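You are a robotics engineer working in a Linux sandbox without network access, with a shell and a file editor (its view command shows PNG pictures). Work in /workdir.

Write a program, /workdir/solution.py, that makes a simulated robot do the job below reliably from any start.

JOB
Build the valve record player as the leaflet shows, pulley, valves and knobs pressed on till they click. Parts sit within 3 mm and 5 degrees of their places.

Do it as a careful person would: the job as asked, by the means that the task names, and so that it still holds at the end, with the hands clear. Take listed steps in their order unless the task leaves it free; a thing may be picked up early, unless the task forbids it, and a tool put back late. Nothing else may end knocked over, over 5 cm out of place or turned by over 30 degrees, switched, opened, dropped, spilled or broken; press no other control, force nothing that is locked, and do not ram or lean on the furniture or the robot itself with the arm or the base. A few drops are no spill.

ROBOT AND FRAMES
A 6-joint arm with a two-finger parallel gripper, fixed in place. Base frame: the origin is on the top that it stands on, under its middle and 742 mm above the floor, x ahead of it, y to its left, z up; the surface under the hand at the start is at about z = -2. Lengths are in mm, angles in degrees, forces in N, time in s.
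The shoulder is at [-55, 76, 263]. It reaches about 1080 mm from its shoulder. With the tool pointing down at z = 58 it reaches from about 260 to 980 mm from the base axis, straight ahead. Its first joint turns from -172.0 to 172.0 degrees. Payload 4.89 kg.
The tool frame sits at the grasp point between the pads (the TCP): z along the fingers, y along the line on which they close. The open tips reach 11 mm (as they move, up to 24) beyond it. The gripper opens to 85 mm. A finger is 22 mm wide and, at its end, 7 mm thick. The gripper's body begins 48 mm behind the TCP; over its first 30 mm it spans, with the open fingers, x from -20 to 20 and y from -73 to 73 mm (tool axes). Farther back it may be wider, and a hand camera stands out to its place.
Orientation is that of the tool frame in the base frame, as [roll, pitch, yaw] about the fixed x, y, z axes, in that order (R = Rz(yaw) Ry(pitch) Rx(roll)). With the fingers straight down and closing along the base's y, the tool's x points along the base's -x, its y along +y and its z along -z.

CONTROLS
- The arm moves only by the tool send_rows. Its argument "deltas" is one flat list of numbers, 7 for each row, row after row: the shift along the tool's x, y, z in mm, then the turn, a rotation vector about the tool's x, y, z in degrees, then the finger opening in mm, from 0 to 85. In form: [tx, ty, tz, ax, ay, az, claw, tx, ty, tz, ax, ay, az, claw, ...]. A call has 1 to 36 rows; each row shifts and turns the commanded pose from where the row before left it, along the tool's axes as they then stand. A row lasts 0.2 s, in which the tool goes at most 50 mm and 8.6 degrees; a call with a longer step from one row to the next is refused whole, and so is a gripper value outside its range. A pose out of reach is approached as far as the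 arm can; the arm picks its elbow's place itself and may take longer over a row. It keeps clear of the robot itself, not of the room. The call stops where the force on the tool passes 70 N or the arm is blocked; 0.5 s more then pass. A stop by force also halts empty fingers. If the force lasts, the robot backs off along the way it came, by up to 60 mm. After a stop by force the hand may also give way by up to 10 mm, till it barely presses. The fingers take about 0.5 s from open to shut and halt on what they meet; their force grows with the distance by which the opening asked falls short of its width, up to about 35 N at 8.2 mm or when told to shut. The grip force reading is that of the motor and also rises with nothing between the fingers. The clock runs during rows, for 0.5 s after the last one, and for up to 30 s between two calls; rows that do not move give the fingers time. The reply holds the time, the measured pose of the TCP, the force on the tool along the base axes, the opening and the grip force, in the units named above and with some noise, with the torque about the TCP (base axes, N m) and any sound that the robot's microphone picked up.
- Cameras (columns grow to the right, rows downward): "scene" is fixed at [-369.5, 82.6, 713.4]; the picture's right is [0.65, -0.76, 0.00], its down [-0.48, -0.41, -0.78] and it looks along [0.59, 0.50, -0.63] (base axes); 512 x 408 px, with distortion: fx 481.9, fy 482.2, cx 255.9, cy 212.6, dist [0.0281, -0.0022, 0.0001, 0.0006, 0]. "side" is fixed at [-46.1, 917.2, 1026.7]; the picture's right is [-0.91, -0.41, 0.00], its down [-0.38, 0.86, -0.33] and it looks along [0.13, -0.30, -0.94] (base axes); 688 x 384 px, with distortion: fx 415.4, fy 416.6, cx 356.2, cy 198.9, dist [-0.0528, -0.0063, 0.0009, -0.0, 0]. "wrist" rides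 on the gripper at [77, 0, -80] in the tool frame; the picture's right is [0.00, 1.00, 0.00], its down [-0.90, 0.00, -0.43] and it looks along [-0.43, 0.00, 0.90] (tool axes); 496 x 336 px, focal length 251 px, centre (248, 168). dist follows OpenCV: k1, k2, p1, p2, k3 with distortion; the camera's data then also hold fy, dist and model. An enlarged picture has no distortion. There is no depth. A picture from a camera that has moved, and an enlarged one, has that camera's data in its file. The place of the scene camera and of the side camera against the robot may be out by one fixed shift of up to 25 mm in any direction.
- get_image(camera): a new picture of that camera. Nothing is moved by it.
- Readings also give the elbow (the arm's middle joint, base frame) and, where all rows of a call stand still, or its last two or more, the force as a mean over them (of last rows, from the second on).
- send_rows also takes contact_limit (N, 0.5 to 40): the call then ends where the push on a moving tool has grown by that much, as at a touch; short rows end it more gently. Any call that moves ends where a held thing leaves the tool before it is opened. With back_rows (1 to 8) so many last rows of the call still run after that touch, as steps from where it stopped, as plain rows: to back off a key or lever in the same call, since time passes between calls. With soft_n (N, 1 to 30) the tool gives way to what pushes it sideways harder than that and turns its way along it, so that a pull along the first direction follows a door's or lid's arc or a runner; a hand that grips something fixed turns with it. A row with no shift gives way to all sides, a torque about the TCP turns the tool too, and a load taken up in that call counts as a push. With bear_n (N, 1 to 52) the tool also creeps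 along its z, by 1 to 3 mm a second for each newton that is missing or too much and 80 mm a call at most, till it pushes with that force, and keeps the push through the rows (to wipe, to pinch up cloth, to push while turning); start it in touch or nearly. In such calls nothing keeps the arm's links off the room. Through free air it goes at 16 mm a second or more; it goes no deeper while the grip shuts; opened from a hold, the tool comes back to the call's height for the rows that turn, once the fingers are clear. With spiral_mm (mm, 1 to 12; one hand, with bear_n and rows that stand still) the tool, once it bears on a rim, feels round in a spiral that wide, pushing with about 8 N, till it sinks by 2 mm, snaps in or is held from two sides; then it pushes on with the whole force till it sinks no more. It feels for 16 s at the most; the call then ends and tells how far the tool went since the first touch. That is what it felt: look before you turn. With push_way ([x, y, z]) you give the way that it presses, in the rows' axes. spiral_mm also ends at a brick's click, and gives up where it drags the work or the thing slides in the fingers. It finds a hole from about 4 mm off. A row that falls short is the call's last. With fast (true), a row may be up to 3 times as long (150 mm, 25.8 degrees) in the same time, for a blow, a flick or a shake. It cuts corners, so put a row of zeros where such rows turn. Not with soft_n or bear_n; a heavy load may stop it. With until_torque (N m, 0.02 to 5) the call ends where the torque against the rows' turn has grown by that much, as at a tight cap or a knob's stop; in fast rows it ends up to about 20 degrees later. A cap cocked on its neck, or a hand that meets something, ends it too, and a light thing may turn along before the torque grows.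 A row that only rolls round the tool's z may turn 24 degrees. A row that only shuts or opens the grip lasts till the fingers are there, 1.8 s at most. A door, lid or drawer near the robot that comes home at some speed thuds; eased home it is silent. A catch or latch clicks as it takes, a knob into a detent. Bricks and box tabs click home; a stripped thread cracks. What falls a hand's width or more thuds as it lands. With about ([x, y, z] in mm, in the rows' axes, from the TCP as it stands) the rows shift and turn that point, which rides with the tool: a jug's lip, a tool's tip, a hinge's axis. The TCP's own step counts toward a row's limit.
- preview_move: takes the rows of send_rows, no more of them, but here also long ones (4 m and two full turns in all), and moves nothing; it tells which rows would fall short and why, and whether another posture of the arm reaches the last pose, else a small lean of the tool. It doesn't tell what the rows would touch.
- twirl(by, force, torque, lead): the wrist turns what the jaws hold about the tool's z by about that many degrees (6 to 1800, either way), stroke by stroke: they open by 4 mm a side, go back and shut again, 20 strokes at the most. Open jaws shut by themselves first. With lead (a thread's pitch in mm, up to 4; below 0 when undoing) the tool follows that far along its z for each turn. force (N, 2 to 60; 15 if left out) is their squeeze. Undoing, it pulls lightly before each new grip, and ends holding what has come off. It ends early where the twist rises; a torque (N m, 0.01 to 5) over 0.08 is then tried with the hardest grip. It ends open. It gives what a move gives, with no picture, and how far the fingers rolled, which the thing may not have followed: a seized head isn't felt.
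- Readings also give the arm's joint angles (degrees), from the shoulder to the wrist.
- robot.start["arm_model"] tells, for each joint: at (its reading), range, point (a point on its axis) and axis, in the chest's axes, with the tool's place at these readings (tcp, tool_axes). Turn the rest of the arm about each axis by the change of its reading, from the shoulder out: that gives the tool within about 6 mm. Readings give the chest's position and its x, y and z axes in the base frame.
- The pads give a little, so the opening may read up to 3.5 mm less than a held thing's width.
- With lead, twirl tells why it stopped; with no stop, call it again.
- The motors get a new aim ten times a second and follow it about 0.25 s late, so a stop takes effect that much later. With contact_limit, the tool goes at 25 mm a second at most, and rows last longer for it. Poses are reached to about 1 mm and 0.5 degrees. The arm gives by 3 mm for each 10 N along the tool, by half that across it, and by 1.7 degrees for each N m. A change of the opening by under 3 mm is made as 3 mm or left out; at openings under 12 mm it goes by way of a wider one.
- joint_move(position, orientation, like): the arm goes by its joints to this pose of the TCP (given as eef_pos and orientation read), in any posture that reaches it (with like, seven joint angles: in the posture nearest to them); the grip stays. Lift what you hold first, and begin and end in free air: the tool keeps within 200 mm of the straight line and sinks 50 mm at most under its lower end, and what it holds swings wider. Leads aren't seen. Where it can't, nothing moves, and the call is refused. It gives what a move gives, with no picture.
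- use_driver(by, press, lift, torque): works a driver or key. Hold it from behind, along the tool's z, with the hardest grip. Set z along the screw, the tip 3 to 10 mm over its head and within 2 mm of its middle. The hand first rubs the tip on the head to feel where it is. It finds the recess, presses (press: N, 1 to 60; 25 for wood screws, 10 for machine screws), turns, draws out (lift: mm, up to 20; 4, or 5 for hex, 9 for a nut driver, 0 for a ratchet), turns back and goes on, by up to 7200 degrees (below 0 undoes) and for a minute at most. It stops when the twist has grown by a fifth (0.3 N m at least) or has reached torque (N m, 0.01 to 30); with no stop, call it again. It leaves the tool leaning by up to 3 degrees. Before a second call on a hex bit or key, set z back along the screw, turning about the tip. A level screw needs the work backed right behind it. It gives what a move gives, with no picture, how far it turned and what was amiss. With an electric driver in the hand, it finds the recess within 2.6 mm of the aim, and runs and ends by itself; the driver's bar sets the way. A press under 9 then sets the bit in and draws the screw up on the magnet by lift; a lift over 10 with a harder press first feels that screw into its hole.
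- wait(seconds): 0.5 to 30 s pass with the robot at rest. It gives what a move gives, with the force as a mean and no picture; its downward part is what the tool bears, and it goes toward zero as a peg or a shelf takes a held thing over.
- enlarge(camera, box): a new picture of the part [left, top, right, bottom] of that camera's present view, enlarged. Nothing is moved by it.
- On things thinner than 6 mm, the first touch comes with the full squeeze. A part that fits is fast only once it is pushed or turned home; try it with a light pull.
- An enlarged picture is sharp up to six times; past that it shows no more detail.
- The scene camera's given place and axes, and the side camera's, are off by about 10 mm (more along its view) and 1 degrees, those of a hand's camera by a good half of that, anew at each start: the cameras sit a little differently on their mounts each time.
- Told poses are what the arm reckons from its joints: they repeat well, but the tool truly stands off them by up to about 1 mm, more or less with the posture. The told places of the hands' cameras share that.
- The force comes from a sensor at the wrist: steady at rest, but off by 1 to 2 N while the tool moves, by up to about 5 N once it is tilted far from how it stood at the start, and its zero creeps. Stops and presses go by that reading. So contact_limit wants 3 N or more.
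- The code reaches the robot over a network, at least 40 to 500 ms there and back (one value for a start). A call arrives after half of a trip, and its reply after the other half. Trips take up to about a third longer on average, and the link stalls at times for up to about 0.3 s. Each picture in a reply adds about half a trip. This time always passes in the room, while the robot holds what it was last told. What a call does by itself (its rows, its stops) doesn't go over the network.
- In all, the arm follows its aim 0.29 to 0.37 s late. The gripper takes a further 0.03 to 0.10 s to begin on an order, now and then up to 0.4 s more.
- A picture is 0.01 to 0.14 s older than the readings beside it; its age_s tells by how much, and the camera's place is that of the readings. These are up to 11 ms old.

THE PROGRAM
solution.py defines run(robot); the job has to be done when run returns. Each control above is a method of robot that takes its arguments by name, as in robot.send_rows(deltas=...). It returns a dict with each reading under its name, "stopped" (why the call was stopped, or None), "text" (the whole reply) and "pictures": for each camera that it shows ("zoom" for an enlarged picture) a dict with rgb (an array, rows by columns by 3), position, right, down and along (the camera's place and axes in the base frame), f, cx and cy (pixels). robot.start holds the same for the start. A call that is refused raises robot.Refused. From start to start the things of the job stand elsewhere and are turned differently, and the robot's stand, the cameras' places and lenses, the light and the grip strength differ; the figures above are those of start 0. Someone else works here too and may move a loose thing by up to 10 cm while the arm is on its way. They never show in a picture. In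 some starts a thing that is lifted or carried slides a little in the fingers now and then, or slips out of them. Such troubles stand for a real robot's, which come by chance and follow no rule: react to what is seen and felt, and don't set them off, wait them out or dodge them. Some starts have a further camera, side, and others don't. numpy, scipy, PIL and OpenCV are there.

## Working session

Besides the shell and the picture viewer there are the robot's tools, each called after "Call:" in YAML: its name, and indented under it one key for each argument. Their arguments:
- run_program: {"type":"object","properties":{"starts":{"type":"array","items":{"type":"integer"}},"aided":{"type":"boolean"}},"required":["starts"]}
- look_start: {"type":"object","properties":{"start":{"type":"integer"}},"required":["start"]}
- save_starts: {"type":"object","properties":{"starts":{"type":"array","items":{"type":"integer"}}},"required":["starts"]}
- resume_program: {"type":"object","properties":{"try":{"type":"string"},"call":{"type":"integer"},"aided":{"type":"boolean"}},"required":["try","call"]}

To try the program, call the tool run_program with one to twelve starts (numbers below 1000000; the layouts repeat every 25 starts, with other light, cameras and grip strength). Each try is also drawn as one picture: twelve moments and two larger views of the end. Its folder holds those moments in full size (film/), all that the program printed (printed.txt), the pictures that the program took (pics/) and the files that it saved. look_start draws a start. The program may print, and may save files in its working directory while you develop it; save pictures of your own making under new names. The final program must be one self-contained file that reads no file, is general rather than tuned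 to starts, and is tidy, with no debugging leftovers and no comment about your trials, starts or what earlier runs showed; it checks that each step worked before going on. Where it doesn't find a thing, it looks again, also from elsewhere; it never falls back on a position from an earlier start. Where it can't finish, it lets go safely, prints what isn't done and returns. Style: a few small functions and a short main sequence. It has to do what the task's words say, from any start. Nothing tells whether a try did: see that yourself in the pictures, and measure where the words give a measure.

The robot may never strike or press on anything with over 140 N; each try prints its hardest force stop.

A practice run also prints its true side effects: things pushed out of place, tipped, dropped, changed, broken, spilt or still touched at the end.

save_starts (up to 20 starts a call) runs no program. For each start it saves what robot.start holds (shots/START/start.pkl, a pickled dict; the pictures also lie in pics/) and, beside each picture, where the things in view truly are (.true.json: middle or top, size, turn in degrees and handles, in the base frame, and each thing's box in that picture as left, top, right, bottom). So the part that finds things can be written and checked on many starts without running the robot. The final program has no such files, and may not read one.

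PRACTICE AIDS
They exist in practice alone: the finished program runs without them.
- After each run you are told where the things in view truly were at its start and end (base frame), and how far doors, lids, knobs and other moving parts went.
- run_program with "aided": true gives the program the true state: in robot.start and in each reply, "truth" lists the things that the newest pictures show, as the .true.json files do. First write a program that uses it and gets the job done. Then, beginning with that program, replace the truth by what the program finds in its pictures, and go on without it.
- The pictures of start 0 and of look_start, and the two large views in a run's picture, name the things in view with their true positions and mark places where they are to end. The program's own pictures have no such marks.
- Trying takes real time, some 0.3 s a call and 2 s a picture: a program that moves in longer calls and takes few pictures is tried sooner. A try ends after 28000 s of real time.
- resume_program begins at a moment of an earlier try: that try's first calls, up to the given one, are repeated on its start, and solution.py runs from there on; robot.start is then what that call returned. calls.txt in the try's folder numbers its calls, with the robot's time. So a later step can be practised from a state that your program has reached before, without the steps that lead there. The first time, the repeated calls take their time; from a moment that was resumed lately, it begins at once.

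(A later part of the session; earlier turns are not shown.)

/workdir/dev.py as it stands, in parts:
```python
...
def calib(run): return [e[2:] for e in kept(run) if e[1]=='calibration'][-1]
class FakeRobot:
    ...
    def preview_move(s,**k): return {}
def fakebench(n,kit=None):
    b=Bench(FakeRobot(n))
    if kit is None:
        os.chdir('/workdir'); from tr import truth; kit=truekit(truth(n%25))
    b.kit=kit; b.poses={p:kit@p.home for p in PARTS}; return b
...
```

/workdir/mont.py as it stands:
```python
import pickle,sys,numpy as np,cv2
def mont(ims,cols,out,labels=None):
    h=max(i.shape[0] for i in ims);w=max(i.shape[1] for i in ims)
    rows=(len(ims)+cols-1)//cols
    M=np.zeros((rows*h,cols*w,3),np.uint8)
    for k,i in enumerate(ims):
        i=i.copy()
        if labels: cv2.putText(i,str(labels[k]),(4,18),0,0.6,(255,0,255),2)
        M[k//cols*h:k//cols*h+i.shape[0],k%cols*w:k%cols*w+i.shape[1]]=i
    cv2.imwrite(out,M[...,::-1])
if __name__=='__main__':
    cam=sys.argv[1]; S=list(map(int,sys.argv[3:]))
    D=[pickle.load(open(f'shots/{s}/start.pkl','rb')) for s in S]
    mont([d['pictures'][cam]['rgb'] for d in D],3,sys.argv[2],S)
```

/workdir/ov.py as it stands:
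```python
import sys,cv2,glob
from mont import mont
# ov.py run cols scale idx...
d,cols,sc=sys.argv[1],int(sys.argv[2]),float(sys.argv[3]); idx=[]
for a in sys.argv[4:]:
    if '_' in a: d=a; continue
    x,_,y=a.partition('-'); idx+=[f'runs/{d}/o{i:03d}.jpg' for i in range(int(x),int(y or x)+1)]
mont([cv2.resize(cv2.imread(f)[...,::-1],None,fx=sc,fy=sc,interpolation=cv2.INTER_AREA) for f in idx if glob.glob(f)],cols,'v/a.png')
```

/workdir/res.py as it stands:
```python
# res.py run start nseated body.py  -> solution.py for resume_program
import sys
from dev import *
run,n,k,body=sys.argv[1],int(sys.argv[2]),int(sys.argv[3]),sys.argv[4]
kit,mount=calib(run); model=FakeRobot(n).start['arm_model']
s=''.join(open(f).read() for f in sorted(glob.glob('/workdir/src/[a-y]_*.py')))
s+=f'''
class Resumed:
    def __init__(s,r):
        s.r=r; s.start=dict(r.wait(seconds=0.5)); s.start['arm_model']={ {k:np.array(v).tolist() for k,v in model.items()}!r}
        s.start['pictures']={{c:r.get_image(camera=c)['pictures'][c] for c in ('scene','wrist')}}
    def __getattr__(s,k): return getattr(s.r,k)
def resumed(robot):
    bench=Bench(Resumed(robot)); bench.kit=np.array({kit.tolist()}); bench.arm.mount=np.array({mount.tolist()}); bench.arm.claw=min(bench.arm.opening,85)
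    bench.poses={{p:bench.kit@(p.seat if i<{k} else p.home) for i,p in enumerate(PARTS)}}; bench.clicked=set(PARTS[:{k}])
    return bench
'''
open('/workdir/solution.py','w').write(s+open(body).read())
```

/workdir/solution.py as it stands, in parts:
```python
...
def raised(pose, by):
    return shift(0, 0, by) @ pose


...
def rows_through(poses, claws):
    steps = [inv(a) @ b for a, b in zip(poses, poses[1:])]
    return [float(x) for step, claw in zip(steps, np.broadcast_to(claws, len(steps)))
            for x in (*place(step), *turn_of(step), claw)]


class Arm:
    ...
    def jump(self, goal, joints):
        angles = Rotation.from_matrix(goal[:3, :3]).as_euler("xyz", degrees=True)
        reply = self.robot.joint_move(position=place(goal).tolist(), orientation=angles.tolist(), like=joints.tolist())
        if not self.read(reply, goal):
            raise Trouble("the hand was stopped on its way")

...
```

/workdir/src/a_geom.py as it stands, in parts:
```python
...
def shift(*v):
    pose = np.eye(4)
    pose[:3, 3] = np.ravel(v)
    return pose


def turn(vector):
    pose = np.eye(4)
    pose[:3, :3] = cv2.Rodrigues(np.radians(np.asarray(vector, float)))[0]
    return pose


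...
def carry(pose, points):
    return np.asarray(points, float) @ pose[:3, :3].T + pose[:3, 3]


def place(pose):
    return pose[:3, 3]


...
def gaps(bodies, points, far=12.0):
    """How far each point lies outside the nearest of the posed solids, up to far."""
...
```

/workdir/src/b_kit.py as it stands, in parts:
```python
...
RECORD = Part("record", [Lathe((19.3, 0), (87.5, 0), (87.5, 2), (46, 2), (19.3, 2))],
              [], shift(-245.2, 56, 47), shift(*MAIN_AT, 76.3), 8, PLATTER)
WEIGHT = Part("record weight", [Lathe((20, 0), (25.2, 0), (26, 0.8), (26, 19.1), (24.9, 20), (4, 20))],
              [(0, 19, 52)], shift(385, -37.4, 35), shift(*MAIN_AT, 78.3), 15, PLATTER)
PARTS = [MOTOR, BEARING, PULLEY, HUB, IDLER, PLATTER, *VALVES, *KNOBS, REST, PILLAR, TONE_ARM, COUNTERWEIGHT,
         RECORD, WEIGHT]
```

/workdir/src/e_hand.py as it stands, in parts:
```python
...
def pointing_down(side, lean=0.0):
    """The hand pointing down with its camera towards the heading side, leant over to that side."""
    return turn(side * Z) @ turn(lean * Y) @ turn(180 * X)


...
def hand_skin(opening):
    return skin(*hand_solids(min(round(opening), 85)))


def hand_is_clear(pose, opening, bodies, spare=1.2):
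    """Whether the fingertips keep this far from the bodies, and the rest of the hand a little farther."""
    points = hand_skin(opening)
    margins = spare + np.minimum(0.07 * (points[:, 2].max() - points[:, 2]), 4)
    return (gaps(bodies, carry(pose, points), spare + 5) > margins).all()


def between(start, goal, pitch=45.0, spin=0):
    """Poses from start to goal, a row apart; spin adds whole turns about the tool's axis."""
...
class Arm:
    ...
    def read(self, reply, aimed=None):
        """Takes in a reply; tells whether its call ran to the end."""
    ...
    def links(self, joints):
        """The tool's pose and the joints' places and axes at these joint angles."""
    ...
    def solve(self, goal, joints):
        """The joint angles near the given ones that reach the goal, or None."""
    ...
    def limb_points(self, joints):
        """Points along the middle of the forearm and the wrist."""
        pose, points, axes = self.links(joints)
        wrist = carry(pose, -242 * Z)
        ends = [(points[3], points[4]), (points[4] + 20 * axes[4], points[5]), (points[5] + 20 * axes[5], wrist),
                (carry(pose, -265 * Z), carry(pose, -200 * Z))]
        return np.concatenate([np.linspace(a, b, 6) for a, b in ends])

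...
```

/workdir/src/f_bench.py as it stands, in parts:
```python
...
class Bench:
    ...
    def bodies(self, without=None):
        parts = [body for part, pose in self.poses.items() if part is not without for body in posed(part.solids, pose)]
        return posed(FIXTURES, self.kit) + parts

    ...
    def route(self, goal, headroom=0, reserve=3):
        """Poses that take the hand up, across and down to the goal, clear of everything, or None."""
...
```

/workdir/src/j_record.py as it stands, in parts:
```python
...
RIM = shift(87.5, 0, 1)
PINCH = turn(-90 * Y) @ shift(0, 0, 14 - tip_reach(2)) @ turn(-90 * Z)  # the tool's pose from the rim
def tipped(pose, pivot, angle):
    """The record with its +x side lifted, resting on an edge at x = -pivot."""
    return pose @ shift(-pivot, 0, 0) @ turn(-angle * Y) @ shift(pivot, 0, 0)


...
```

```bash
cd /workdir && sed -n 556,582p runs/021_start10/log.txt | cut -c1-200; grep -n "preview" runs/021_start10/calls.txt | sed -n '150,156p' | cut -c1-300; tail -30 runs/021_start10/calls.txt | cut -c1-220
```

```text
 874.9   view 75 counterweight 0.88 real 1621
 874.9    off [121.1   99.22  82.6 ] [-0.41 -0.02 -0.  ]
 874.9 STEP record
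 880.3     . [322.2 904.1 247.4] [ 0.07  0.85 -0.4 ] 28.8 0.1 
 880.3   view 76 record 0.76 real 1625
 880.3    off [-245.     56.37   47.  ] [ 0.2   0.37 -0.  ]
 885.4     . [199.8 603.3 330.7] [ 0.34 -0.35 -0.68] 28.8 0.2 
 887.3     . [ 39.9 599.3 355.1] [ 2.1 -2.2  0.8] 28.8 0.0 
 889.2     . [-38.6 638.  451.1] [ 1.8 -3.6  0.1] 28.8 0.1 
 891.1     . [ -1.2 715.5 524.7] [ 1.2 -3.1 -0.9] 28.8 0.0 
 893.0     . [119.6 763.4 509.2] [ 0.4 -0.9 -1.3] 28.8 0.1 
 894.9     . [252.2 711.8 433.5] [-0.6  1.7 -1.7] 28.8 0.1 
 898.2     . [252.  711.9 433.4] [-0.61  1.65 -1.74] 28.8 0.2 
 900.1     . [118.7 763.3 510. ] [ 0.8 -1.  -0.9] 28.8 0.0 
 902.0     . [ -1.5 715.5 524.9] [ 1.7 -2.  -0.2] 28.8 0.0 
 903.9     . [-38.7 637.9 451.9] [ 2.1 -3.3  1.1] 28.8 0.0 
 905.8     . [ 39.9 599.5 354.9] [ 0.8 -2.9  0.3] 28.8 0.0 
 907.7     . [199.8 603.7 330.5] [ 0.5  0.1 -0.5] 28.8 0.0 
 907.7 TROUBLE the record lies where the hand cannot take it
 909.3     . [199.5 603.6 330.6] [ 0.36  0.06 -0.57] 36.1 0.0 
 911.1     . [199.5 603.7 370.8] [ 0.4 -0.4 -0.7] 36.1 0.0 
 911.1 SEARCH record
 916.3     . [305.9 913.7 234. ] [ 0.02  1.26 -0.9 ] 36.1 0.1 
 920.8     . [344.1 886.  231.7] [-0.31 -0.14 -0.44] 36.1 0.1 
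 920.8 examined [-245.12   56.4    48.  ] 0.0 -0.44 0.91
 920.8   view 77 examine record 0.91 real 1658
 920.8   view 78 examine record 0.91 real 1658
186:186 203.6 s preview_move
187:187 204.8 s preview_move
188:188 205.2 s preview_move
189:189 205.9 s preview_move
190:190 206.3 s preview_move
192:192 209.2 s preview_move
199:199 221.8 s preview_move
820 1271.2 s enlarge
821 1272.2 s preview_move
822 1275.6 s send_rows
823 1276.0 s enlarge
824 1282.6 s preview_move
825 1285.4 s send_rows
826 1285.8 s enlarge
827 1286.5 s preview_move
828 1290.5 s send_rows
829 1292.4 s joint_move
830 1294.3 s joint_move
831 1296.2 s joint_move
832 1298.1 s joint_move
833 1300.0 s joint_move
834 1301.1 s preview_move
835 1303.3 s send_rows
836 1305.2 s joint_move
837 1307.1 s joint_move
838 1309.0 s joint_move
839 1310.9 s joint_move
840 1312.8 s joint_move
841 1314.2 s send_rows
842 1316.0 s send_rows
843 1317.4 s preview_move
844 1321.2 s send_rows
845 1321.6 s enlarge
846 1322.6 s preview_move
847 1326.0 s send_rows
848 1326.4 s enlarge
849 1334.6 s send_rows
```

```bash
cd /workdir && sed -n 600,616p runs/021_start15/log.txt | cut -c1-200; sed -n 654,664p runs/021_start15/log.txt | cut -c1-250; echo; sed -n 536,552p runs/021_start13/log.txt | cut -c1-250; sed -n 612,634p runs/021_start13/log.txt | cut -c1-250; echo;  sed -n 152,165p runs/021_start17/log.txt | cut -c1-250
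```

```text
1141.6     . [  4.5 501.5 354.1] [ 0.2 -0.8  1.6] 5.5 0.0 
1143.5     . [164.5 503.1 330.8] [-0.3 -0.6 -0.4] 5.5 0.0 
1143.5   view 85 record 0.82 real 1855
1143.5    off [-0.36  0.87 76.3 ] [0.   0.38 0.  ]
1143.5 STEP record weight
1143.5 plan record weight cost 3.3 w 52.0 tip [0.  0.  1.5] short 0 (0, 0) (0, 0) depth 15 tilt 0
1147.3     . [164.4 503.  330.7] [-0.24 -0.62 -0.38] 66.1 0.0 
1151.3     . [206.  234.   98.8] [ 0.3 -0.1  0.5] 66.1 0.0 
1151.3   view 86 record weight 0.75 real 1861
1151.3    off [384.59 -37.69  34.99] [ 0.   -0.63 -0.01]
1153.2     . [206.4 234.4  84.1] [ 0.1 -0.1  1. ] 66.1 0.1 
1155.6     . [206.2 234.1  58.4] [-0.2 -0.4  0.4] 66.1 0.0 
1155.6 TROUBLE it found no way there; nothing moved
1157.6     . [206.1 234.1  58.4] [-0.14 -0.38  0.49] 73.1 0.0 
1159.4     . [205.8 234.4  98.3] [ 0.9  0.1 -0.4] 73.1 0.0 
1159.4 SEARCH record weight
1162.2     . [241.4 232.3 186.8] [ 0.05 -0.19  0.59] 73.1 0.0 
1237.4   view 94 examine record weight 0.8 real 1960
1237.4 STEP record weight
1237.4 plan record weight cost 3.3 w 52.0 tip [0.  0.  1.5] short 0 (0, 0) (0, 0) depth 15 tilt 0
1251.0     . [203.7 228.  190.6] [ 0.01 -0.05  0.62] 66.1 0.0 
1255.5     . [206.4 234.5 100.6] [-0.1  0.   0.7] 66.1 0.0 
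1255.5   view 95 record weight 0.76 real 1971
1255.5    off [384.73 -37.66  34.99] [ 0.42 -0.44 -0.01]
1257.5     . [206.6 234.5  84.1] [-0.3  0.   0.6] 66.1 0.2 
1260.0     . [206.  234.3  59.7] [ 0.4 -0.1  0.9] 66.1 0.0 
1260.0 TROUBLE something keeps the fingers from the record weight
1261.5     . [206.  234.3  59.7] [ 0.33 -0.12  0.7 ] 73.1 0.1 

 701.2     . [672.7 121.5 151.5] [0.2  0.04 0.11] 37.6 0.0 
 704.7     . [620.4 390.5  85.2] [-0.8  0.3  0.3] 37.6 0.1 
 704.7   view 79 tone arm 0.68 real 1509
 704.7    off [ -20.07 -168.21   19.  ] [ 0.23 -0.91 -0.  ]
 706.0     . [619.5 391.1  70.8] [-0.1  0.3  0.4] 37.6 0.1 
 708.1     . [619.9 391.2  45.2] [ 0.1 -0.1 -0.1] 37.6 0.1 
 709.1     . [619.9 391.2  45.2] [-0.1  0.2  0. ] 37.6 0.0 
 710.2     . [618.9 391.8  45.1] [0.2 0.4 0.3] 37.6 0.1 
 711.4     . [619.  391.8  45.1] [0.4 0.2 0.2] 37.6 0.0 
 712.5     . [619.9 391.5  44.9] [0.  0.5 0.5] 37.6 0.1 
 712.5       aim [-0.43  0.06  0.03]
 713.8     . [619.9 391.6  44.7] [-0.26  0.48  1.24] 24.0 33.4 
 715.4     . [619.2 391.3 104. ] [-0.4  0.3 -0.4] 14.8 0.1 stopped in row 4: the held thing left the tool; the commanded pose is now the measured one
 715.4 TROUBLE the hand did not get there
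 716.7     . [619.5 391.7 104.7] [-0.1   0.38 -0.37] 21.6 0.0 
 718.3     . [619.5 391.5 144.3] [-0.7  0.5  0. ] 21.6 0.1 
 718.3 SEARCH tone arm
 811.2    off [-245.43   55.99   47.  ] [-0.23 -0.01 -0.  ]
 815.2     . [561.6 246.1 330.6] [-0.73  0.28  0.53] 28.8 0.0 
 816.9     . [460.3 368.8 354.7] [-0.2  0.9  0.3] 28.8 0.1 
 818.5     . [442.9 456.  451.1] [-0.9  1.8  1.8] 28.8 0.1 
 820.2     . [527.5 473.9 523.5] [-1.6  2.8  3.1] 28.8 0.1 
 821.8     . [639.2 407.2 508.9] [-1.6  3.   3.2] 28.8 0.2 
 823.4     . [679.9 270.9 432.5] [-1.5  2.7  2.9] 28.8 0.1 
 823.4 record 12 26
 824.7     . [679.9 270.9 432.4] [-1.52  2.79  2.93] 32.0 0.0 
 829.2     . [826.2 421.8  83.8] [-0.5  1.6  2.4] 32.0 0.1 
 830.1     . [826.3 421.7  68.6] [-0.6  2.4  1.7] 32.0 0.1 
 830.1       aim [-0.05 -0.32  0.25]
 832.1     . [847.7 412.6  61.6] [-0.9  2.3  2.1] 32.0 0.1 
 833.6     . [848.  412.8  62.5] [-0.85  2.06  3.87] 4.0 36.8 
 837.3     . [633.3 282.7 163.6] [-0.9  3.   3.2] 0.0 33.2 stopped in row 15: the held thing left the tool; the commanded pose is now the measured one
 841.2     . [679.9 271.1 432.8] [-1.7   2.64  3.15] 0.0 32.9 
 842.8     . [639.3 407.  508.5] [-1.5  3.   3.7] 0.0 32.4 
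 844.5     . [527.7 473.4 523.2] [-0.8  2.8  3.3] 0.0 32.5 
 846.1     . [443.3 455.1 451. ] [-0.6  1.6  2.5] 0.0 33.7 
 847.7     . [460.3 369.1 354.7] [-0.2  0.6  0.6] 0.0 33.3 
 849.4     . [561.2 245.4 330.5] [-0.2  0.2  0.3] 0.0 32.6 
 849.4 TROUBLE the hand did not get there
 850.7     . [561.7 246.2 330.4] [-0.17  0.34  0.16] 8.0 0.0 

 282.6 STEP main bearing
 282.6 plan main bearing cost 10.4 w 28.0 tip [ 0.  -0.  23.5] short 0 (0, 8) (0, 0) depth 22 tilt 0
 291.2     . [291.4 802.1 132.3] [-0.01 -0.02  0.09] 42.0 0.0 
 295.9     . [ 15.4 381.   75.8] [-0.5 -0.3  0.7] 42.0 0.2 
 295.9   view 42 main bearing 0.74 real 553
 295.9    off [ 298.15 -237.44   -2.  ] [-0.06 -0.16 -0.  ]
 297.1     . [ 15.4 380.8  60.3] [-0.1  0.   0.6] 42.0 0.1 
 298.7     . [ 15.2 380.4  45.8] [ 0.  -0.3  0.5] 42.0 0.0 
 299.6     . [ 15.3 380.4  45.9] [ 0.4 -0.4  0.4] 42.0 0.0 
 299.6       aim [-0.14  0.08  0.07]
 301.0     . [ 15.3 380.5  45.9] [ 0.05 -0.59  1.02] 28.1 29.6 
 303.2     . [ 21.8 390.7 148.1] [ 0.4 -0.3  0.8] 18.8 0.0 stopped in row 8: the held thing left the tool; the commanded pose is now the measured one
 303.2 TROUBLE the hand did not get there
 304.6     . [ 21.9 390.9 148.1] [ 0.1  -0.25  0.67] 26.0 0.0 
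```

```bash
cd /workdir && for s in 12 15 16 17; do grep -A14 " record [0-9]* [0-9]*$" runs/021_start$s/log.txt | grep -v "aim" | sed -n '1p;5,12p' | cut -c1-150; done; grep "view.*record" runs/021_start13/log.txt | head -12; python3 ov.py 021_start13 3 0.6 92-100
```

```text
1158.1 record 12 29
1167.6     . [126.5 883.8  68.1] [ 1.4  1.7 -0.5] 31.9 0.0 
1169.0     . [126.4 883.8  68. ] [ 1.3  1.8 -0.6] 31.9 0.1 
1170.3     . [125.2 884.   68. ] [ 1.9  1.5 -0.4] 31.9 0.0 
1172.5     . [144.7 897.6  61. ] [ 1.2  0.7 -0.9] 31.9 0.0 
1174.0     . [144.4 897.8  61.7] [1.81 0.85 0.57] 3.9 26.1 
1179.1     . [120.9 637.7 125.6] [ 1.2  1.  -0.2] 2.0 24.1 
1179.1   view 89 wrist 0 real 1986
1179.1    TRUE record [196.0, 704.0, 118.0] in hand [  0.42  -0.24 100.47]
1102.2 record 12 32
1112.7     . [263.5 811.3  61.8] [-0.8  0.  -1.2] 31.9 0.1 
1114.3     . [263.4 811.5  62.8] [-0.74  0.07  0.06] 4.1 30.4 
1119.5     . [188.2 564.3 126.3] [ 0.1  0.2 -1.8] 2.0 29.2 
1119.5   view 84 wrist 0 real 1821
1119.5    TRUE record [273.0, 615.0, 119.0] in hand [ 0.46 -0.22 99.07]
1121.4     . [187.9 564.8  97.3] [-1.4 -0.5 -1.6] 2.0 29.1 
1123.4     . [188.4 565.2  91.5] [ 0.4  0.2 -0.4] 2.0 28.7 
1125.4     . [188.2 565.2  91.7] [-0.38  0.09 -0.87] 5.5 0.1 
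 785.7 record 14 32
 794.7     . [298.5 851.7  61.8] [-1.5 -0.2  0.3] 32.0 0.1 
 796.1     . [298.4 852.   62.3] [-1.11 -0.28  1.85] 4.0 28.0 
 800.7     . [214.4 610.1 125.9] [-1.  -0.6 -0.8] 2.0 26.4 
 800.7   view 90 wrist 0 real 1540
 800.7    TRUE record [303.0, 658.0, 118.0] in hand [  0.18  -0.68 101.03]
 801.8     . [214.7 610.2  97.3] [-1.  -0.4 -0.6] 2.0 26.1 
 802.9     . [214.7 610.2  97.2] [-1.2 -0.3 -0.5] 2.0 25.0 
 804.0     . [213.3 609.8  97.1] [-1.   0.3 -0.9] 2.0 26.1 
 850.0 record 12 29
 858.8     . [164.7 897.8  62.1] [ 0.6 -0.5 -1.9] 32.0 0.1 
 860.1     . [164.5 898.2  62.6] [ 1.1  -0.3  -0.01] 4.0 32.1 
 864.8     . [141.9 638.5 126.6] [ 1.4 -0.7 -2.5] 2.0 29.7 
 864.8   view 95 wrist 0 real 1630
 864.8    TRUE record [217.0, 705.0, 118.0] in hand [ -0.12  -1.23 100.67]
 865.9     . [141.4 638.2  97.8] [ 1.5 -0.4 -2.5] 2.0 29.8 
 867.7     . [141.6 638.3  91.9] [ 1.6 -0.4 -2.6] 2.0 29.9 
 869.5     . [141.5 638.2  91.9] [ 0.98 -0.84 -1.61] 6.0 0.0 
  56.5   view 20 record weight 0.76 real 70
 811.2   view 88 record 0.86 real 1652
 858.8   view 89 examine record 0.13 real 1708
 858.8   view 90 examine record 0.13 real 1708
 870.5   view 91 overview record 0 real 1717
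 875.1   view 92 overview record 0 real 1721
 879.5   view 93 overview record 0 real 1727
 884.5   view 94 overview record 0 real 1732
 894.0   view 95 examine record 0.87 real 1747
 894.0   view 96 examine record 0.87 real 1747
 904.9   view 97 record 0.91 real 1753
 937.7   view 98 examine record 0.87 real 1784
```

View /workdir/runs/021_start13/film.png

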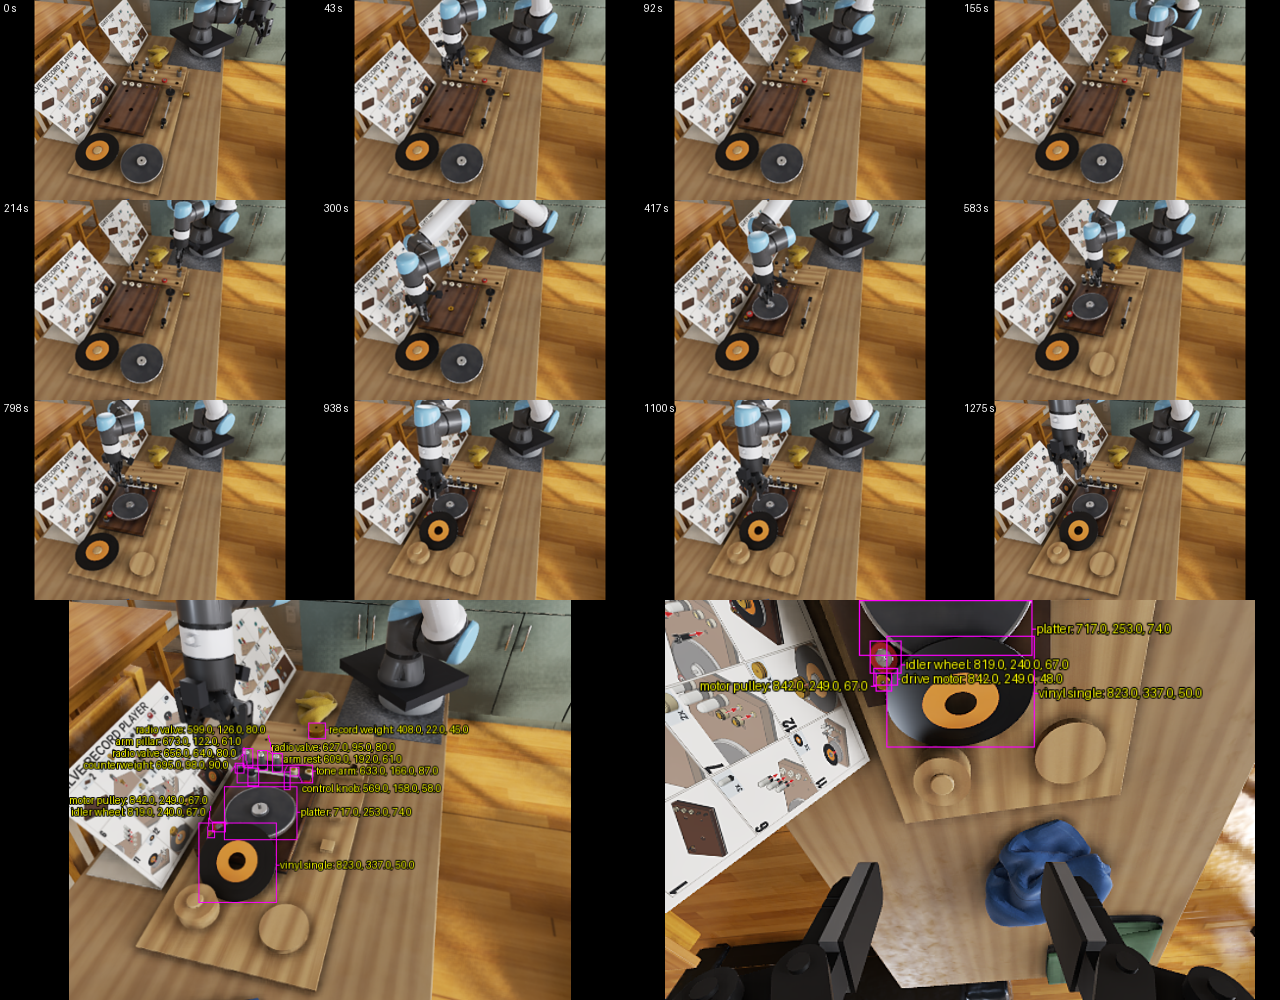

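```bash
cd /workdir && cat > t.py <<'EOF'
from dev import *
exec(open('src/j_record.py').read())
for n in (10,21,3,12):
    kit,mount=calib(f'021_start{n}'); b=fakebench(n,kit); arm=b.arm
    b.poses={p:kit@(p.home if p in (RECORD,WEIGHT) else p.seat) for p in PARTS}
    j=arm.joints
    for p in between(arm.pose,kit@shift(120,-100,330)@pointing_down(-90)): j=arm.solve(p,j)
    arm.joints=np.r_[j[:4],j[4]-100,-90,-90]; arm.pose=arm.aimed=arm.links(arm.joints)[0]; arm.opening=28.8
    print(n,arm.model['range'].T, 'front',b.front)
    others=b.bodies(without=RECORD)
    for lean in range(8,26,2):
        row=[]
        for side in range(20,56,3):
            record = tipped(shift(place(b.poses[RECORD])) @ turn((b.front + side) * Z), 30, 5)
            goal = record @ RIM @ turn(-lean * Y) @ PINCH
            j=arm.joints
            for p in between(arm.pose,goal,20):
                if j is not None: j=arm.solve(p,j)
            c=hand_is_clear(goal,32,others,0)
            row.append(('c' if c else '-')+('R' if b.route(goal,reserve=15) else '-')+('%5d/%3d'%(j[5],gaps(b.bodies(),arm.limb_points(j),99.).min()) if j is not None else '     none'))
        print(lean,' '.join(row))
EOF
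python3 t.py
```

```text
10 [[-170.  -95.    0.    2.  -66. -155. -175.]
 [ 170.  112.    0.  164.  273.  155.  175.]] front 179.40170563976363
8 --     none --     none --     none --     none -- -136/ 86 -R -132/ 85 -R -128/ 76 -R -124/ 66 -R -120/ 58 -R -116/ 58 -R -112/ 58 -R -108/ 58
10 --     none --     none --     none --     none --     none -R -131/ 83 -R -128/ 74 -R -124/ 65 -R -120/ 65 -R -116/ 65 -R -112/ 65 -R -108/ 65
12 --     none c-     none c-     none c-     none --     none -- -131/ 82 -R -127/ 73 -R -123/ 72 -R -119/ 72 -R -116/ 72 -R -111/ 72 -R -107/ 72
14 --     none c-     none c-     none c-     none c-     none -- -130/ 80 -R -126/ 79 -R -123/ 79 -R -119/ 79 -R -115/ 79 -R -111/ 79 -R -107/ 79
16 --     none c-     none c-     none c-     none c-     none --     none -R -126/ 86 -R -122/ 86 -R -118/ 86 -R -115/ 86 -R -111/ 86 -R -107/ 83
18 --     none c-     none c-     none c-     none c-     none --     none -- -125/ 93 -R -122/ 93 -R -118/ 93 -R -114/ 93 -R -110/ 92 -R -106/ 86
20 c-     none c-     none c-     none c-     none c-     none --     none -- -124/ 99 -R -121/ 99 -R -117/ 99 -R -114/ 99 -R -110/ 99 -R -106/ 89
22 c-     none c-     none c-     none c-     none c-     none --     none --     none -- -120/ 99 -R -117/ 99 -R -113/ 99 -R -109/ 99 -R -106/ 93
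24 c-     none c-     none c-     none c-     none c-     none --     none --     none -- -119/ 99 -R -116/ 99 -R -113/ 99 -R -109/ 99 -R -105/ 93
21 [[-170.  -95.    0.    2.  -66. -155. -175.]
 [ 170.  112.    0.  164.  273.  155.  175.]] front -173.7726204424663
8 --     none --     none --     none -- -139/ 86 -R -136/ 86 -R -132/ 85 -R -128/ 76 -R -124/ 66 -R -120/ 58 -R -116/ 58 -R -112/ 58 -R -108/ 58
10 --     none --     none --     none -- -139/ 93 -R -135/ 92 -R -131/ 83 -R -128/ 74 -R -124/ 65 -R -120/ 65 -R -116/ 65 -R -112/ 65 -R -107/ 65
12 --     none c-     none c-     none c-     none -R -134/ 90 -R -131/ 82 -R -127/ 73 -R -123/ 72 -R -119/ 72 -R -115/ 72 -R -111/ 72 -R -107/ 72
14 --     none c-     none c-     none c-     none c- -134/ 88 -R -130/ 80 -R -126/ 79 -R -123/ 79 -R -119/ 79 -R -115/ 79 -R -111/ 79 -R -107/ 79
16 --     none c-     none c-     none c-     none c- -133/ 86 -R -129/ 86 -R -126/ 86 -R -122/ 86 -R -118/ 86 -R -115/ 86 -R -111/ 86 -R -107/ 84
18 --     none c-     none c-     none c-     none c-     none -R -128/ 93 -R -125/ 93 -R -121/ 93 -R -118/ 93 -R -114/ 92 -R -110/ 92 -R -106/ 86
20 c-     none c-     none c-     none c-     none c-     none -- -128/ 99 -R -124/ 99 -R -121/ 99 -R -117/ 99 -R -114/ 99 -R -110/ 99 -R -106/ 89
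22 c-     none c-     none c-     none c-     none c-     none -- -127/ 99 -R -123/ 99 -R -120/ 99 -R -117/ 99 -R -113/ 99 -R -109/ 99 -R -106/ 93
24 c-     none c-     none c-     none c-     none c-     none --     none -- -123/ 99 -R -119/ 99 -R -116/ 99 -R -112/ 99 -R -109/ 99 -R -105/ 93
3 [[-170.  -95.    0.    2.  -66. -155. -175.]
 [ 170.  112.    0.  164.  273.  155.  175.]] front 177.09600889729919
8 --     none --     none --     none --     none -- -141/ 86 -R -138/ 85 -R -134/ 76 -R -130/ 66 -R -126/ 58 -R -122/ 58 -R -118/ 58 -R -114/ 58
10 --     none --     none --     none --     none -- -140/ 92 -R -137/ 83 -R -133/ 74 -R -130/ 65 -R -126/ 65 -R -122/ 65 -R -118/ 65 -R -114/ 65
12 --     none c-     none c-     none c-     none --     none -R -136/ 82 -R -133/ 73 -R -129/ 72 -R -125/ 72 -R -121/ 72 -R -118/ 72 -R -114/ 72
14 --     none c-     none c-     none c-     none c-     none -R -135/ 80 -R -132/ 79 -R -128/ 79 -R -125/ 79 -R -121/ 79 -R -117/ 79 -R -113/ 79
16 --     none c-     none c-     none c-     none c-     none -- -135/ 86 -R -131/ 86 -R -128/ 86 -R -124/ 86 -R -120/ 86 -R -117/ 86 -R -113/ 83
18 --     none c-     none c-     none c-     none c-     none --     none -R -130/ 93 -R -127/ 93 -R -123/ 93 -R -120/ 92 -R -116/ 92 -R -112/ 86
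20 c-     none c-     none c-     none c-     none c-     none --     none -R -129/ 99 -R -126/ 99 -R -123/ 99 -R -119/ 99 -R -116/ 99 -R -112/ 89
22 c-     none c-     none c-     none c-     none c-     none --     none -- -128/ 99 -R -125/ 99 -R -122/ 99 -R -118/ 99 -R -115/ 99 -R -111/ 93
24 c-     none c-     none c-     none c-     none c-     none --     none -- -127/ 99 -R -124/ 99 -R -121/ 99 -R -118/ 99 -R -114/ 99 -R -111/ 93
12 [[-170.  -95.    0.    2.  -66. -155. -175.]
 [ 170.  112.    0.  164.  273.  155.  175.]] front -173.61457480471202
8 --     none --     none -- -144/ 86 -- -140/ 86 -R -137/ 86 -R -133/ 85 -R -129/ 76 -R -125/ 66 -R -121/ 58 -R -117/ 58 -R -113/ 58 -R -109/ 58
10 --     none --     none -- -143/ 93 -- -140/ 93 -R -136/ 92 -R -132/ 83 -R -129/ 74 -R -125/ 65 -R -121/ 65 -R -117/ 65 -R -113/ 65 -R -108/ 65
12 --     none c-     none c-     none cR -139/ 98 -R -135/ 90 -R -132/ 82 -R -128/ 73 -R -124/ 72 -R -120/ 72 -R -116/ 72 -R -112/ 72 -R -108/ 72
14 --     none c-     none c-     none c- -138/ 96 cR -134/ 88 -R -131/ 80 -R -127/ 79 -R -124/ 79 -R -120/ 79 -R -116/ 79 -R -112/ 79 -R -108/ 79
16 --     none c-     none c-     none c- -137/ 93 cR -134/ 86 -R -130/ 86 -R -127/ 86 -R -123/ 86 -R -119/ 86 -R -115/ 86 -R -111/ 86 -R -107/ 84
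18 --     none c-     none c-     none c-     none cR -133/ 93 -R -129/ 93 -R -126/ 93 -R -122/ 93 -R -119/ 92 -R -115/ 92 -R -111/ 92 -R -107/ 86
20 c-     none c-     none c-     none c-     none c- -132/ 99 -R -128/ 99 -R -125/ 99 -R -122/ 99 -R -118/ 99 -R -114/ 99 -R -111/ 99 -R -107/ 90
22 c-     none c-     none c-     none c-     none c- -131/ 99 -R -127/ 99 -R -124/ 99 -R -121/ 99 -R -117/ 99 -R -114/ 99 -R -110/ 99 -R -106/ 93
24 c-     none c-     none c-     none c-     none c- -129/ 99 -R -126/ 99 -R -123/ 99 -R -120/ 99 -R -117/ 99 -R -113/ 99 -R -110/ 99 -R -106/ 93
```

```bash
cd /workdir && cat > t.py <<'EOF'
from dev import *
exec(open('src/j_record.py').read())
n=10
kit,mount=calib(f'021_start{n}'); b=fakebench(n,kit); arm=b.arm
b.poses={p:kit@(p.home if p in (RECORD,WEIGHT) else p.seat) for p in PARTS}
others=b.bodies(without=RECORD); P=hand_skin(32)
for lean in (12,16,20):
  for side in (32,38,44,50,60,70):
    record = tipped(shift(place(b.poses[RECORD])) @ turn((b.front + side) * Z), 30, 5)
    goal = record @ RIM @ turn(-lean * Y) @ PINCH
    g=gaps(others,carry(goal,P)); k=g.argmin()
    print(lean,side,round(g[k],1),P[k],carry(inv(kit)@goal,P[k]),'cam',carry(inv(kit)@goal,[77,0,-80]))
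EOF
python3 t.py
```

```text
12 32 3.6 [-20.   -40.   -92.57] [-124.09 -100.08   49.91] cam [-218.92 -131.37   84.49]
12 38 -3.8 [-14.   -60.08 -80.47] [-116.68  -85.76   27.17] cam [-199.48 -127.59   84.49]
12 44 -17.9 [-14.   -60.08 -80.47] [-102.56  -71.55   27.17] cam [-180.54 -121.81   84.49]
12 50 -23.3 [-10.   -63.17 -78.82] [-93.1  -58.58  23.74] cam [-162.3  -114.07   84.49]
12 60 -23.4 [-14.   -58.75 -63.09] [-87.66 -18.79  23.36] cam [-134.03  -97.1    84.49]
12 70 -23.4 [ 14.   -58.75 -63.09] [-86.64 -16.61  23.36] cam [-109.13  -75.47   84.49]
16 32 7.9 [-20.   -40.   -85.14] [-127.6   -94.46   54.91] cam [-220.   -129.64   90.41]
16 38 -5.0 [-14.   -60.08 -80.47] [-115.5   -87.27   34.49] cam [-200.73 -125.99   90.41]
16 44 -18.7 [-14.   -66.26 -77.18] [-101.83  -72.31   27.54] cam [-181.95 -120.34   90.41]
16 50 -22.9 [ -2.   -69.35 -75.53] [-97.24 -65.54  24.07] cam [-163.87 -112.76   90.41]
16 60 -23.5 [-10.   -61.18 -52.76] [-95.33 -18.98  23.53] cam [-135.8   -96.08   90.41]
16 70 -23.5 [ 14.   -61.18 -52.76] [-92.8  -14.37  23.53] cam [-111.05  -74.77   90.41]
20 32 9.9 [-14.   -60.08 -80.47] [-130.44 -101.23   41.93] cam [-221.3  -127.56   96.18]
20 38 -5.7 [-14.   -63.17 -78.82] [-114.75  -88.23   38.43] cam [-202.24 -124.06   96.18]
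20 44 -19.1 [-14.   -72.43 -73.89] [-100.78  -73.4    27.95] cam [-183.65 -118.58   96.18]
20 50 -19.1 [  6.   -72.43 -73.89] [-100.9   -72.92   27.95] cam [-165.74 -111.19   96.18]
20 60 -19.1 [ 14.   -72.43 -73.89] [-84.7  -52.83  27.95] cam [-137.92  -94.85   96.18]
20 70 -19.1 [ 14.   -72.43 -73.89] [-68.24 -23.3   27.95] cam [-113.35  -73.93   96.18]
```

```bash
cd /workdir && awk '$2>1140 && $2<1160' runs/021_start15/calls.txt; grep "plan" runs/021_start15/log.txt | cut -c1-150 | tail -26 | head -19;  grep "plan record w" runs/020_start20/log.txt
```

```text
1045 1141.6 s joint_move
1046 1143.5 s joint_move
1047 1143.9 s enlarge
1048 1145.0 s preview_move
1049 1145.5 s preview_move
1050 1147.3 s send_rows
1051 1147.7 s preview_move
1052 1151.3 s send_rows
1053 1151.7 s enlarge
1054 1153.2 s joint_move
1055 1155.6 s send_rows
1056 1157.6 s send_rows
1057 1159.4 s send_rows
1058 1159.8 s preview_move
 194.4 plan spindle hub cost 3.5 w 7 tip [ 0.   0.  36.5] short 0 (0, 4) (0, 0) depth 26 tilt 0
 194.4 plan spindle hub cost 3.5 w 7 tip [ 0.   0.  36.5] short 0 (0, 4) (0, 0) depth 26 tilt 0
 194.4 plan drive motor cost 8.5 w 28.0 tip [ 0.   0.  25.5] short 0 (0, 0) (0, 30) depth 24 tilt 0
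 423.5 plan main bearing cost 10.4 w 28.0 tip [-0.   0.  23.5] short 0 (0, 4) (0, 0) depth 22 tilt 0
 515.5 plan motor pulley cost 11.1 w 16.0 tip [4.24 4.24 3.41] short 0 (10, -45) (10, 0) depth 11 tilt 0
 600.8 plan spindle hub cost 3.5 w 7 tip [ 0.   0.  36.5] short 0 (0, 4) (0, 0) depth 26 tilt 0
 636.3 plan idler wheel cost 6.6 w 30.0 tip [0.  0.  1.5] short 0 (0, 0) (0, 45) depth 12 tilt 0
 680.1 plan platter cost 9.5 w 38 tip [ 0.   0.  13.3] short 0 (0, 0) (0, 0) depth 36 tilt 0
 735.1 plan radio valve cost 5.1 w 22.0 tip [0.  0.  9.5] short 0 (0, 0) (0, 0) depth 8 tilt 0
 768.6 plan radio valve cost 5.1 w 22.0 tip [0.  0.  9.5] short 0 (0, 0) (0, 0) depth 8 tilt 0
 814.1 plan radio valve cost 5.1 w 22.0 tip [0.  0.  9.5] short 0 (0, 0) (0, 0) depth 8 tilt 0
 860.1 plan control knob cost 5.0 w 22.0 tip [0.  0.  1.5] short 0 (0, 0) (0, 0) depth 12 tilt 0
 892.1 plan control knob cost 5.0 w 22.0 tip [0.  0.  1.5] short 0 (0, 0) (0, 0) depth 12 tilt 0
 931.2 plan arm rest cost 4.8 w 18.0 tip [ 0.   0.  47.5] short 0 (0, 0) (0, 0) depth 18 tilt 0
 971.2 plan arm pillar cost 4.1 w 26.0 tip [ 0.   0.  23.5] short 0 (0, 0) (0, 60) depth 20 tilt 0
1015.8 plan tone arm cost 7.1 w 24 tip [0.  0.  1.5] short 0 (0, 90) (0, 0) depth 17 tilt 0
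1049.0 plan counterweight cost 5.5 w 22.0 tip [0.  0.  1.5] short 0 (0, 0) (0, 0) depth 13.5 tilt 0
1143.5 plan record weight cost 3.3 w 52.0 tip [0.  0.  1.5] short 0 (0, 0) (0, 0) depth 15 tilt 0
1167.5 plan record weight cost 3.2 w 52.0 tip [0.  0.  1.5] short 0 (0, 4) (0, 0) depth 15 tilt 0
1012.7 plan record weight cost 3.3 w 52.0 tip [0.  0.  1.5] short 0 (0, 0) (0, 0) depth 15 tilt 0
```

```bash
cd /workdir && cp solution.py old/sol_021.py && cat > exp/b1.py <<'EOF'
def run(robot):
    b=resumed(robot); arm=b.arm
    print(arm.joints, place(arm.pose), robot.start['text'])
    P=arm.pose
    for dz in (0,-1.5,-3,2,5,10):
        try:
            arm.jump(raised(P,dz),arm.joints); print(dz,'ok',place(arm.pose),arm.joints)
        except robot.Refused as e: print(dz,e)
    for dz in (-12,-14,-20,-30):
        print(dz,robot.preview_move(deltas=rows_through([arm.aimed,raised(arm.aimed,dz)],arm.claw))['text'])
    for dz in (0,-1.5,-3):
        r=robot.send_rows(deltas=rows_through([arm.aimed,raised(P,dz),raised(P,dz)],arm.claw)); arm.read(r,raised(P,dz)); print(dz,r['text'])
EOF
python3 res.py 021_start15 15 16 exp/b1.py
```

```text
(no output)
```

Call:
resume_program:
  try: "021_start15"
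  call: 1055
  aided: true

```text
start 15: the program ran to its end; ended at 1169 s after 16 calls; force stops 0; side effects: none; picture: runs/022_start15/film.png
truly, at the start (base frame, mm): main bearing middle [97.0, 443.0, 22.0], turned -67.0 degrees; spindle hub middle [22.0, 420.0, 34.0], turned 9.0 degrees; drive motor middle [72.0, 310.0, 60.0], turned -94.0 degrees; vinyl single middle [348.0, 856.0, 48.0], turned -94.0 degrees; idler wheel middle [146.0, 370.0, 41.0], turned -94.0 degrees; arm pillar middle [356.0, 354.0, 49.0], turned -94.0 degrees; platter middle [161.0, 870.0, 34.0], turned -94.0 degrees; record weight middle [206.0, 235.0, 45.0], turned -94.0 degrees; tone arm middle [103.0, 589.0, 29.0], turned -4.0 degrees; arm rest middle [351.0, 289.0, 50.0], turned -94.0 degrees; counterweight middle [346.0, 224.0, 42.0], turned -94.0 degrees; motor pulley middle [67.0, 246.0, 41.0], turned -94.0 degrees; radio valve middle [286.0, 359.0, 58.0], turned -94.0 degrees; radio valve middle [281.0, 294.0, 58.0], turned -94.0 degrees; radio valve middle [276.0, 229.0, 58.0], turned -94.0 degrees; control knob middle [216.0, 364.0, 43.0], turned -94.0 degrees
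truly, at the end (base frame, mm): main bearing middle [274.0, 616.0, 40.0], turned -72.0 degrees; spindle hub middle [274.0, 616.0, 65.0], turned 6.0 degrees; drive motor middle [367.0, 698.0, 48.0], turned -65.0 degrees; vinyl single middle [274.0, 616.0, 77.0], turned -91.0 degrees; idler wheel middle [356.0, 675.0, 67.0], turned -44.0 degrees; arm pillar middle [332.0, 490.0, 61.0], turned -35.0 degrees; platter middle [274.0, 616.0, 74.0], turned -94.0 degrees; record weight middle [206.0, 235.0, 45.0], turned -94.0 degrees; tone arm middle [272.0, 494.0, 87.0], turned -94.0 degrees; arm rest middle [236.0, 496.0, 61.0], turned -94.0 degrees; counterweight middle [363.0, 488.0, 90.0], turned -94.0 degrees; motor pulley middle [367.0, 698.0, 67.0], turned -49.0 degrees; radio valve middle [358.0, 435.0, 80.0], turned -94.0 degrees; radio valve middle [316.0, 439.0, 80.0], turned -94.0 degrees; radio valve middle [275.0, 442.0, 80.0], turned -94.0 degrees; control knob middle [231.0, 445.0, 58.0], turned -94.0 degrees
way there; nothing moved
-1.5 it found no way there; nothing moved
-3 it found no way there; nothing moved
2 ok [205.7 234.2  60.8] [ 29.    7.2   0.  159.8 167.   90.   33.6]
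5 ok [205.8 234.2  63.7] [ 29.    6.    0.  159.7 165.7  90.   33.6]
10 ok [205.7 234.2  68.9] [ 29.    4.1   0.  159.5 163.6  90.   33.6]
-12 would fall short: row 1 (row 1: the arm would meet the robot's body; short by 5.0 mm and 0.0 degrees; no clear posture reaches the last pose from here; it does with the tool turned by [-15.0, 1.0, 0.0] degrees about the base axes)
-14 would fall short: row 1 (row 1: the arm would meet the robot's body; short by 5.0 mm and 0.0 degrees; no clear posture reaches the last pose from here; it does with the tool turned by [-15.0, 1.0, 0.0] degrees about the base axes)
-20 would fall short: row 1 (row 1: the arm would meet the robot's body; short by 11.0 mm and 0.0 degrees; no clear posture reaches the last pose from here; it does with the tool turned by [-15.0, 1.0, 0.0] degrees about the base axes)
-30 would fall short: row 1 (row 1: the arm would meet the robot's body; short by 21.0 mm and 0.0 degrees; no clear posture reaches the last pose from here; it does with the tool turned by [-15.0, 1.0, 0.0] degrees about the base axes)
0 time_s: 1166.1
eef_pos: [206.0, 234.6, 60.0]
orientation: [180.0, 0.0, 175.4]
wrist_force: [0.1, -0.2, 0.4]
torque: [0.0, 0.06, 0.04]
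opening: 66.1
gripper_force: 0.2
joint angles: [29.0, 7.4, 0.0, 159.8, 167.3, 90.0, 33.6]
elbow: [105.1, 32.9, 684.1]
joints allow a turn about the tool's z of: [140.0, -200.0]
chest position: [-0.0, 0.1, 263.2]
chest axes: [[1.0, 0.0, 0.0], [0.0, 1.0, 0.0], [0.0, 0.0, 1.0]]
-1.5 time_s: 1167.4
eef_pos: [206.0, 234.5, 59.9]
orientation: [180.0, 0.0, 175.4]
wrist_force: [0.0, -0.1, 0.4]
torque: [-0.02, 0.04, 0.04]
opening: 66.1
gripper_force: 0.1
joint angles: [29.0, 7.5, 0.0, 159.8, 167.3, 90.0, 33.6]
elbow: [105.1, 32.9, 684.1]
joints allow a turn about the tool's z of: [140.0, -200.0]
chest position: [-0.0, 0.1, 263.2]
chest axes: [[1.0, 0.0, 0.0], [0.0, 1.0, 0.0], [0.0, 0.0, 1.0]]
-3 time_s: 1168.9
eef_pos: [206.0, 234.5, 59.9]
orientation: [180.0, 0.0, 175.4]
wrist_force: [0.2, -0.3, 0.4]
torque: [0.01, 0.08, 0.04]
opening: 66.1
gripper_force: 0.0
joint angles: [29.0, 7.5, 0.0, 159.8, 167.3, 90.0, 33.6]
elbow: [105.1, 32.9, 684.1]
joints allow a turn about the tool's z of: [140.0, -200.0]
chest position: [-0.0, 0.1, 263.2]
chest axes: [[1.0, 0.0, 0.0], [0.0, 1.0, 0.0], [0.0, 0.0, 1.0]]
```

```bash
cd /workdir && cat > t.py <<'EOF'
from dev import *
exec(open('src/j_record.py').read())
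n=10
kit,mount=calib(f'021_start{n}'); b=fakebench(n,kit); arm=b.arm
b.poses={p:kit@(p.home if p in (RECORD,WEIGHT) else p.seat) for p in PARTS}
j=arm.joints
for p in between(arm.pose,kit@shift(120,-100,330)@pointing_down(-90)): j=arm.solve(p,j)
arm.joints=np.r_[j[:4],j[4]-100,-90,-90]; arm.pose=arm.aimed=arm.links(arm.joints)[0]; arm.opening=32
others=b.bodies(without=RECORD)
for mode in (0,1):
 for skew in (0,15,30,45,60):
  for lean in (10,12,14,17,20):
    best=None
    for side in range(-21,56,3):
        record = tipped(shift(place(b.poses[RECORD])) @ turn((b.front + side) * Z), 30, 5)
        goal = record @ RIM @ (turn(skew*Z)@turn(-lean * Y) if mode else turn(-lean * Y)@turn(skew*Z)) @ PINCH
        if not hand_is_clear(goal,32,others,0): continue
        j=arm.joints
        for p in between(arm.pose,goal,40):
            if j is not None: j=arm.solve(p,j)
        if j is not None and (best is None or j[3]>best[1]): best=side,round(j[3]),round(j[5]),round(gaps(b.bodies(),arm.limb_points(j),99.).min()),bool(b.route(goal,reserve=15))
    print(mode,skew,lean,best)
EOF
python3 t.py | grep -v None
```

```text
0 15 12 (24, 20, -127, 81, True)
0 15 14 (24, 16, -126, 79, False)
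0 15 17 (27, 22, -121, 87, True)
0 15 20 (27, 17, -120, 97, False)
0 30 14 (15, 27, -119, 70, True)
0 30 17 (18, 31, -114, 79, True)
0 30 20 (21, 34, -109, 88, True)
0 45 20 (9, 35, -107, 74, True)
1 15 12 (24, 18, -127, 81, True)
1 15 14 (24, 12, -126, 79, False)
1 15 17 (27, 20, -122, 89, True)
1 30 12 (15, 26, -120, 71, True)
1 30 14 (18, 30, -116, 77, True)
1 30 17 (18, 26, -115, 87, True)
1 30 20 (18, 20, -114, 98, True)
1 45 14 (12, 38, -105, 74, True)
1 45 17 (15, 39, -101, 85, True)
1 45 20 (12, 30, -104, 95, True)
1 60 14 (3, 38, -98, 71, True)
1 60 17 (9, 41, -90, 81, True)
1 60 20 (9, 38, -89, 87, True)
```

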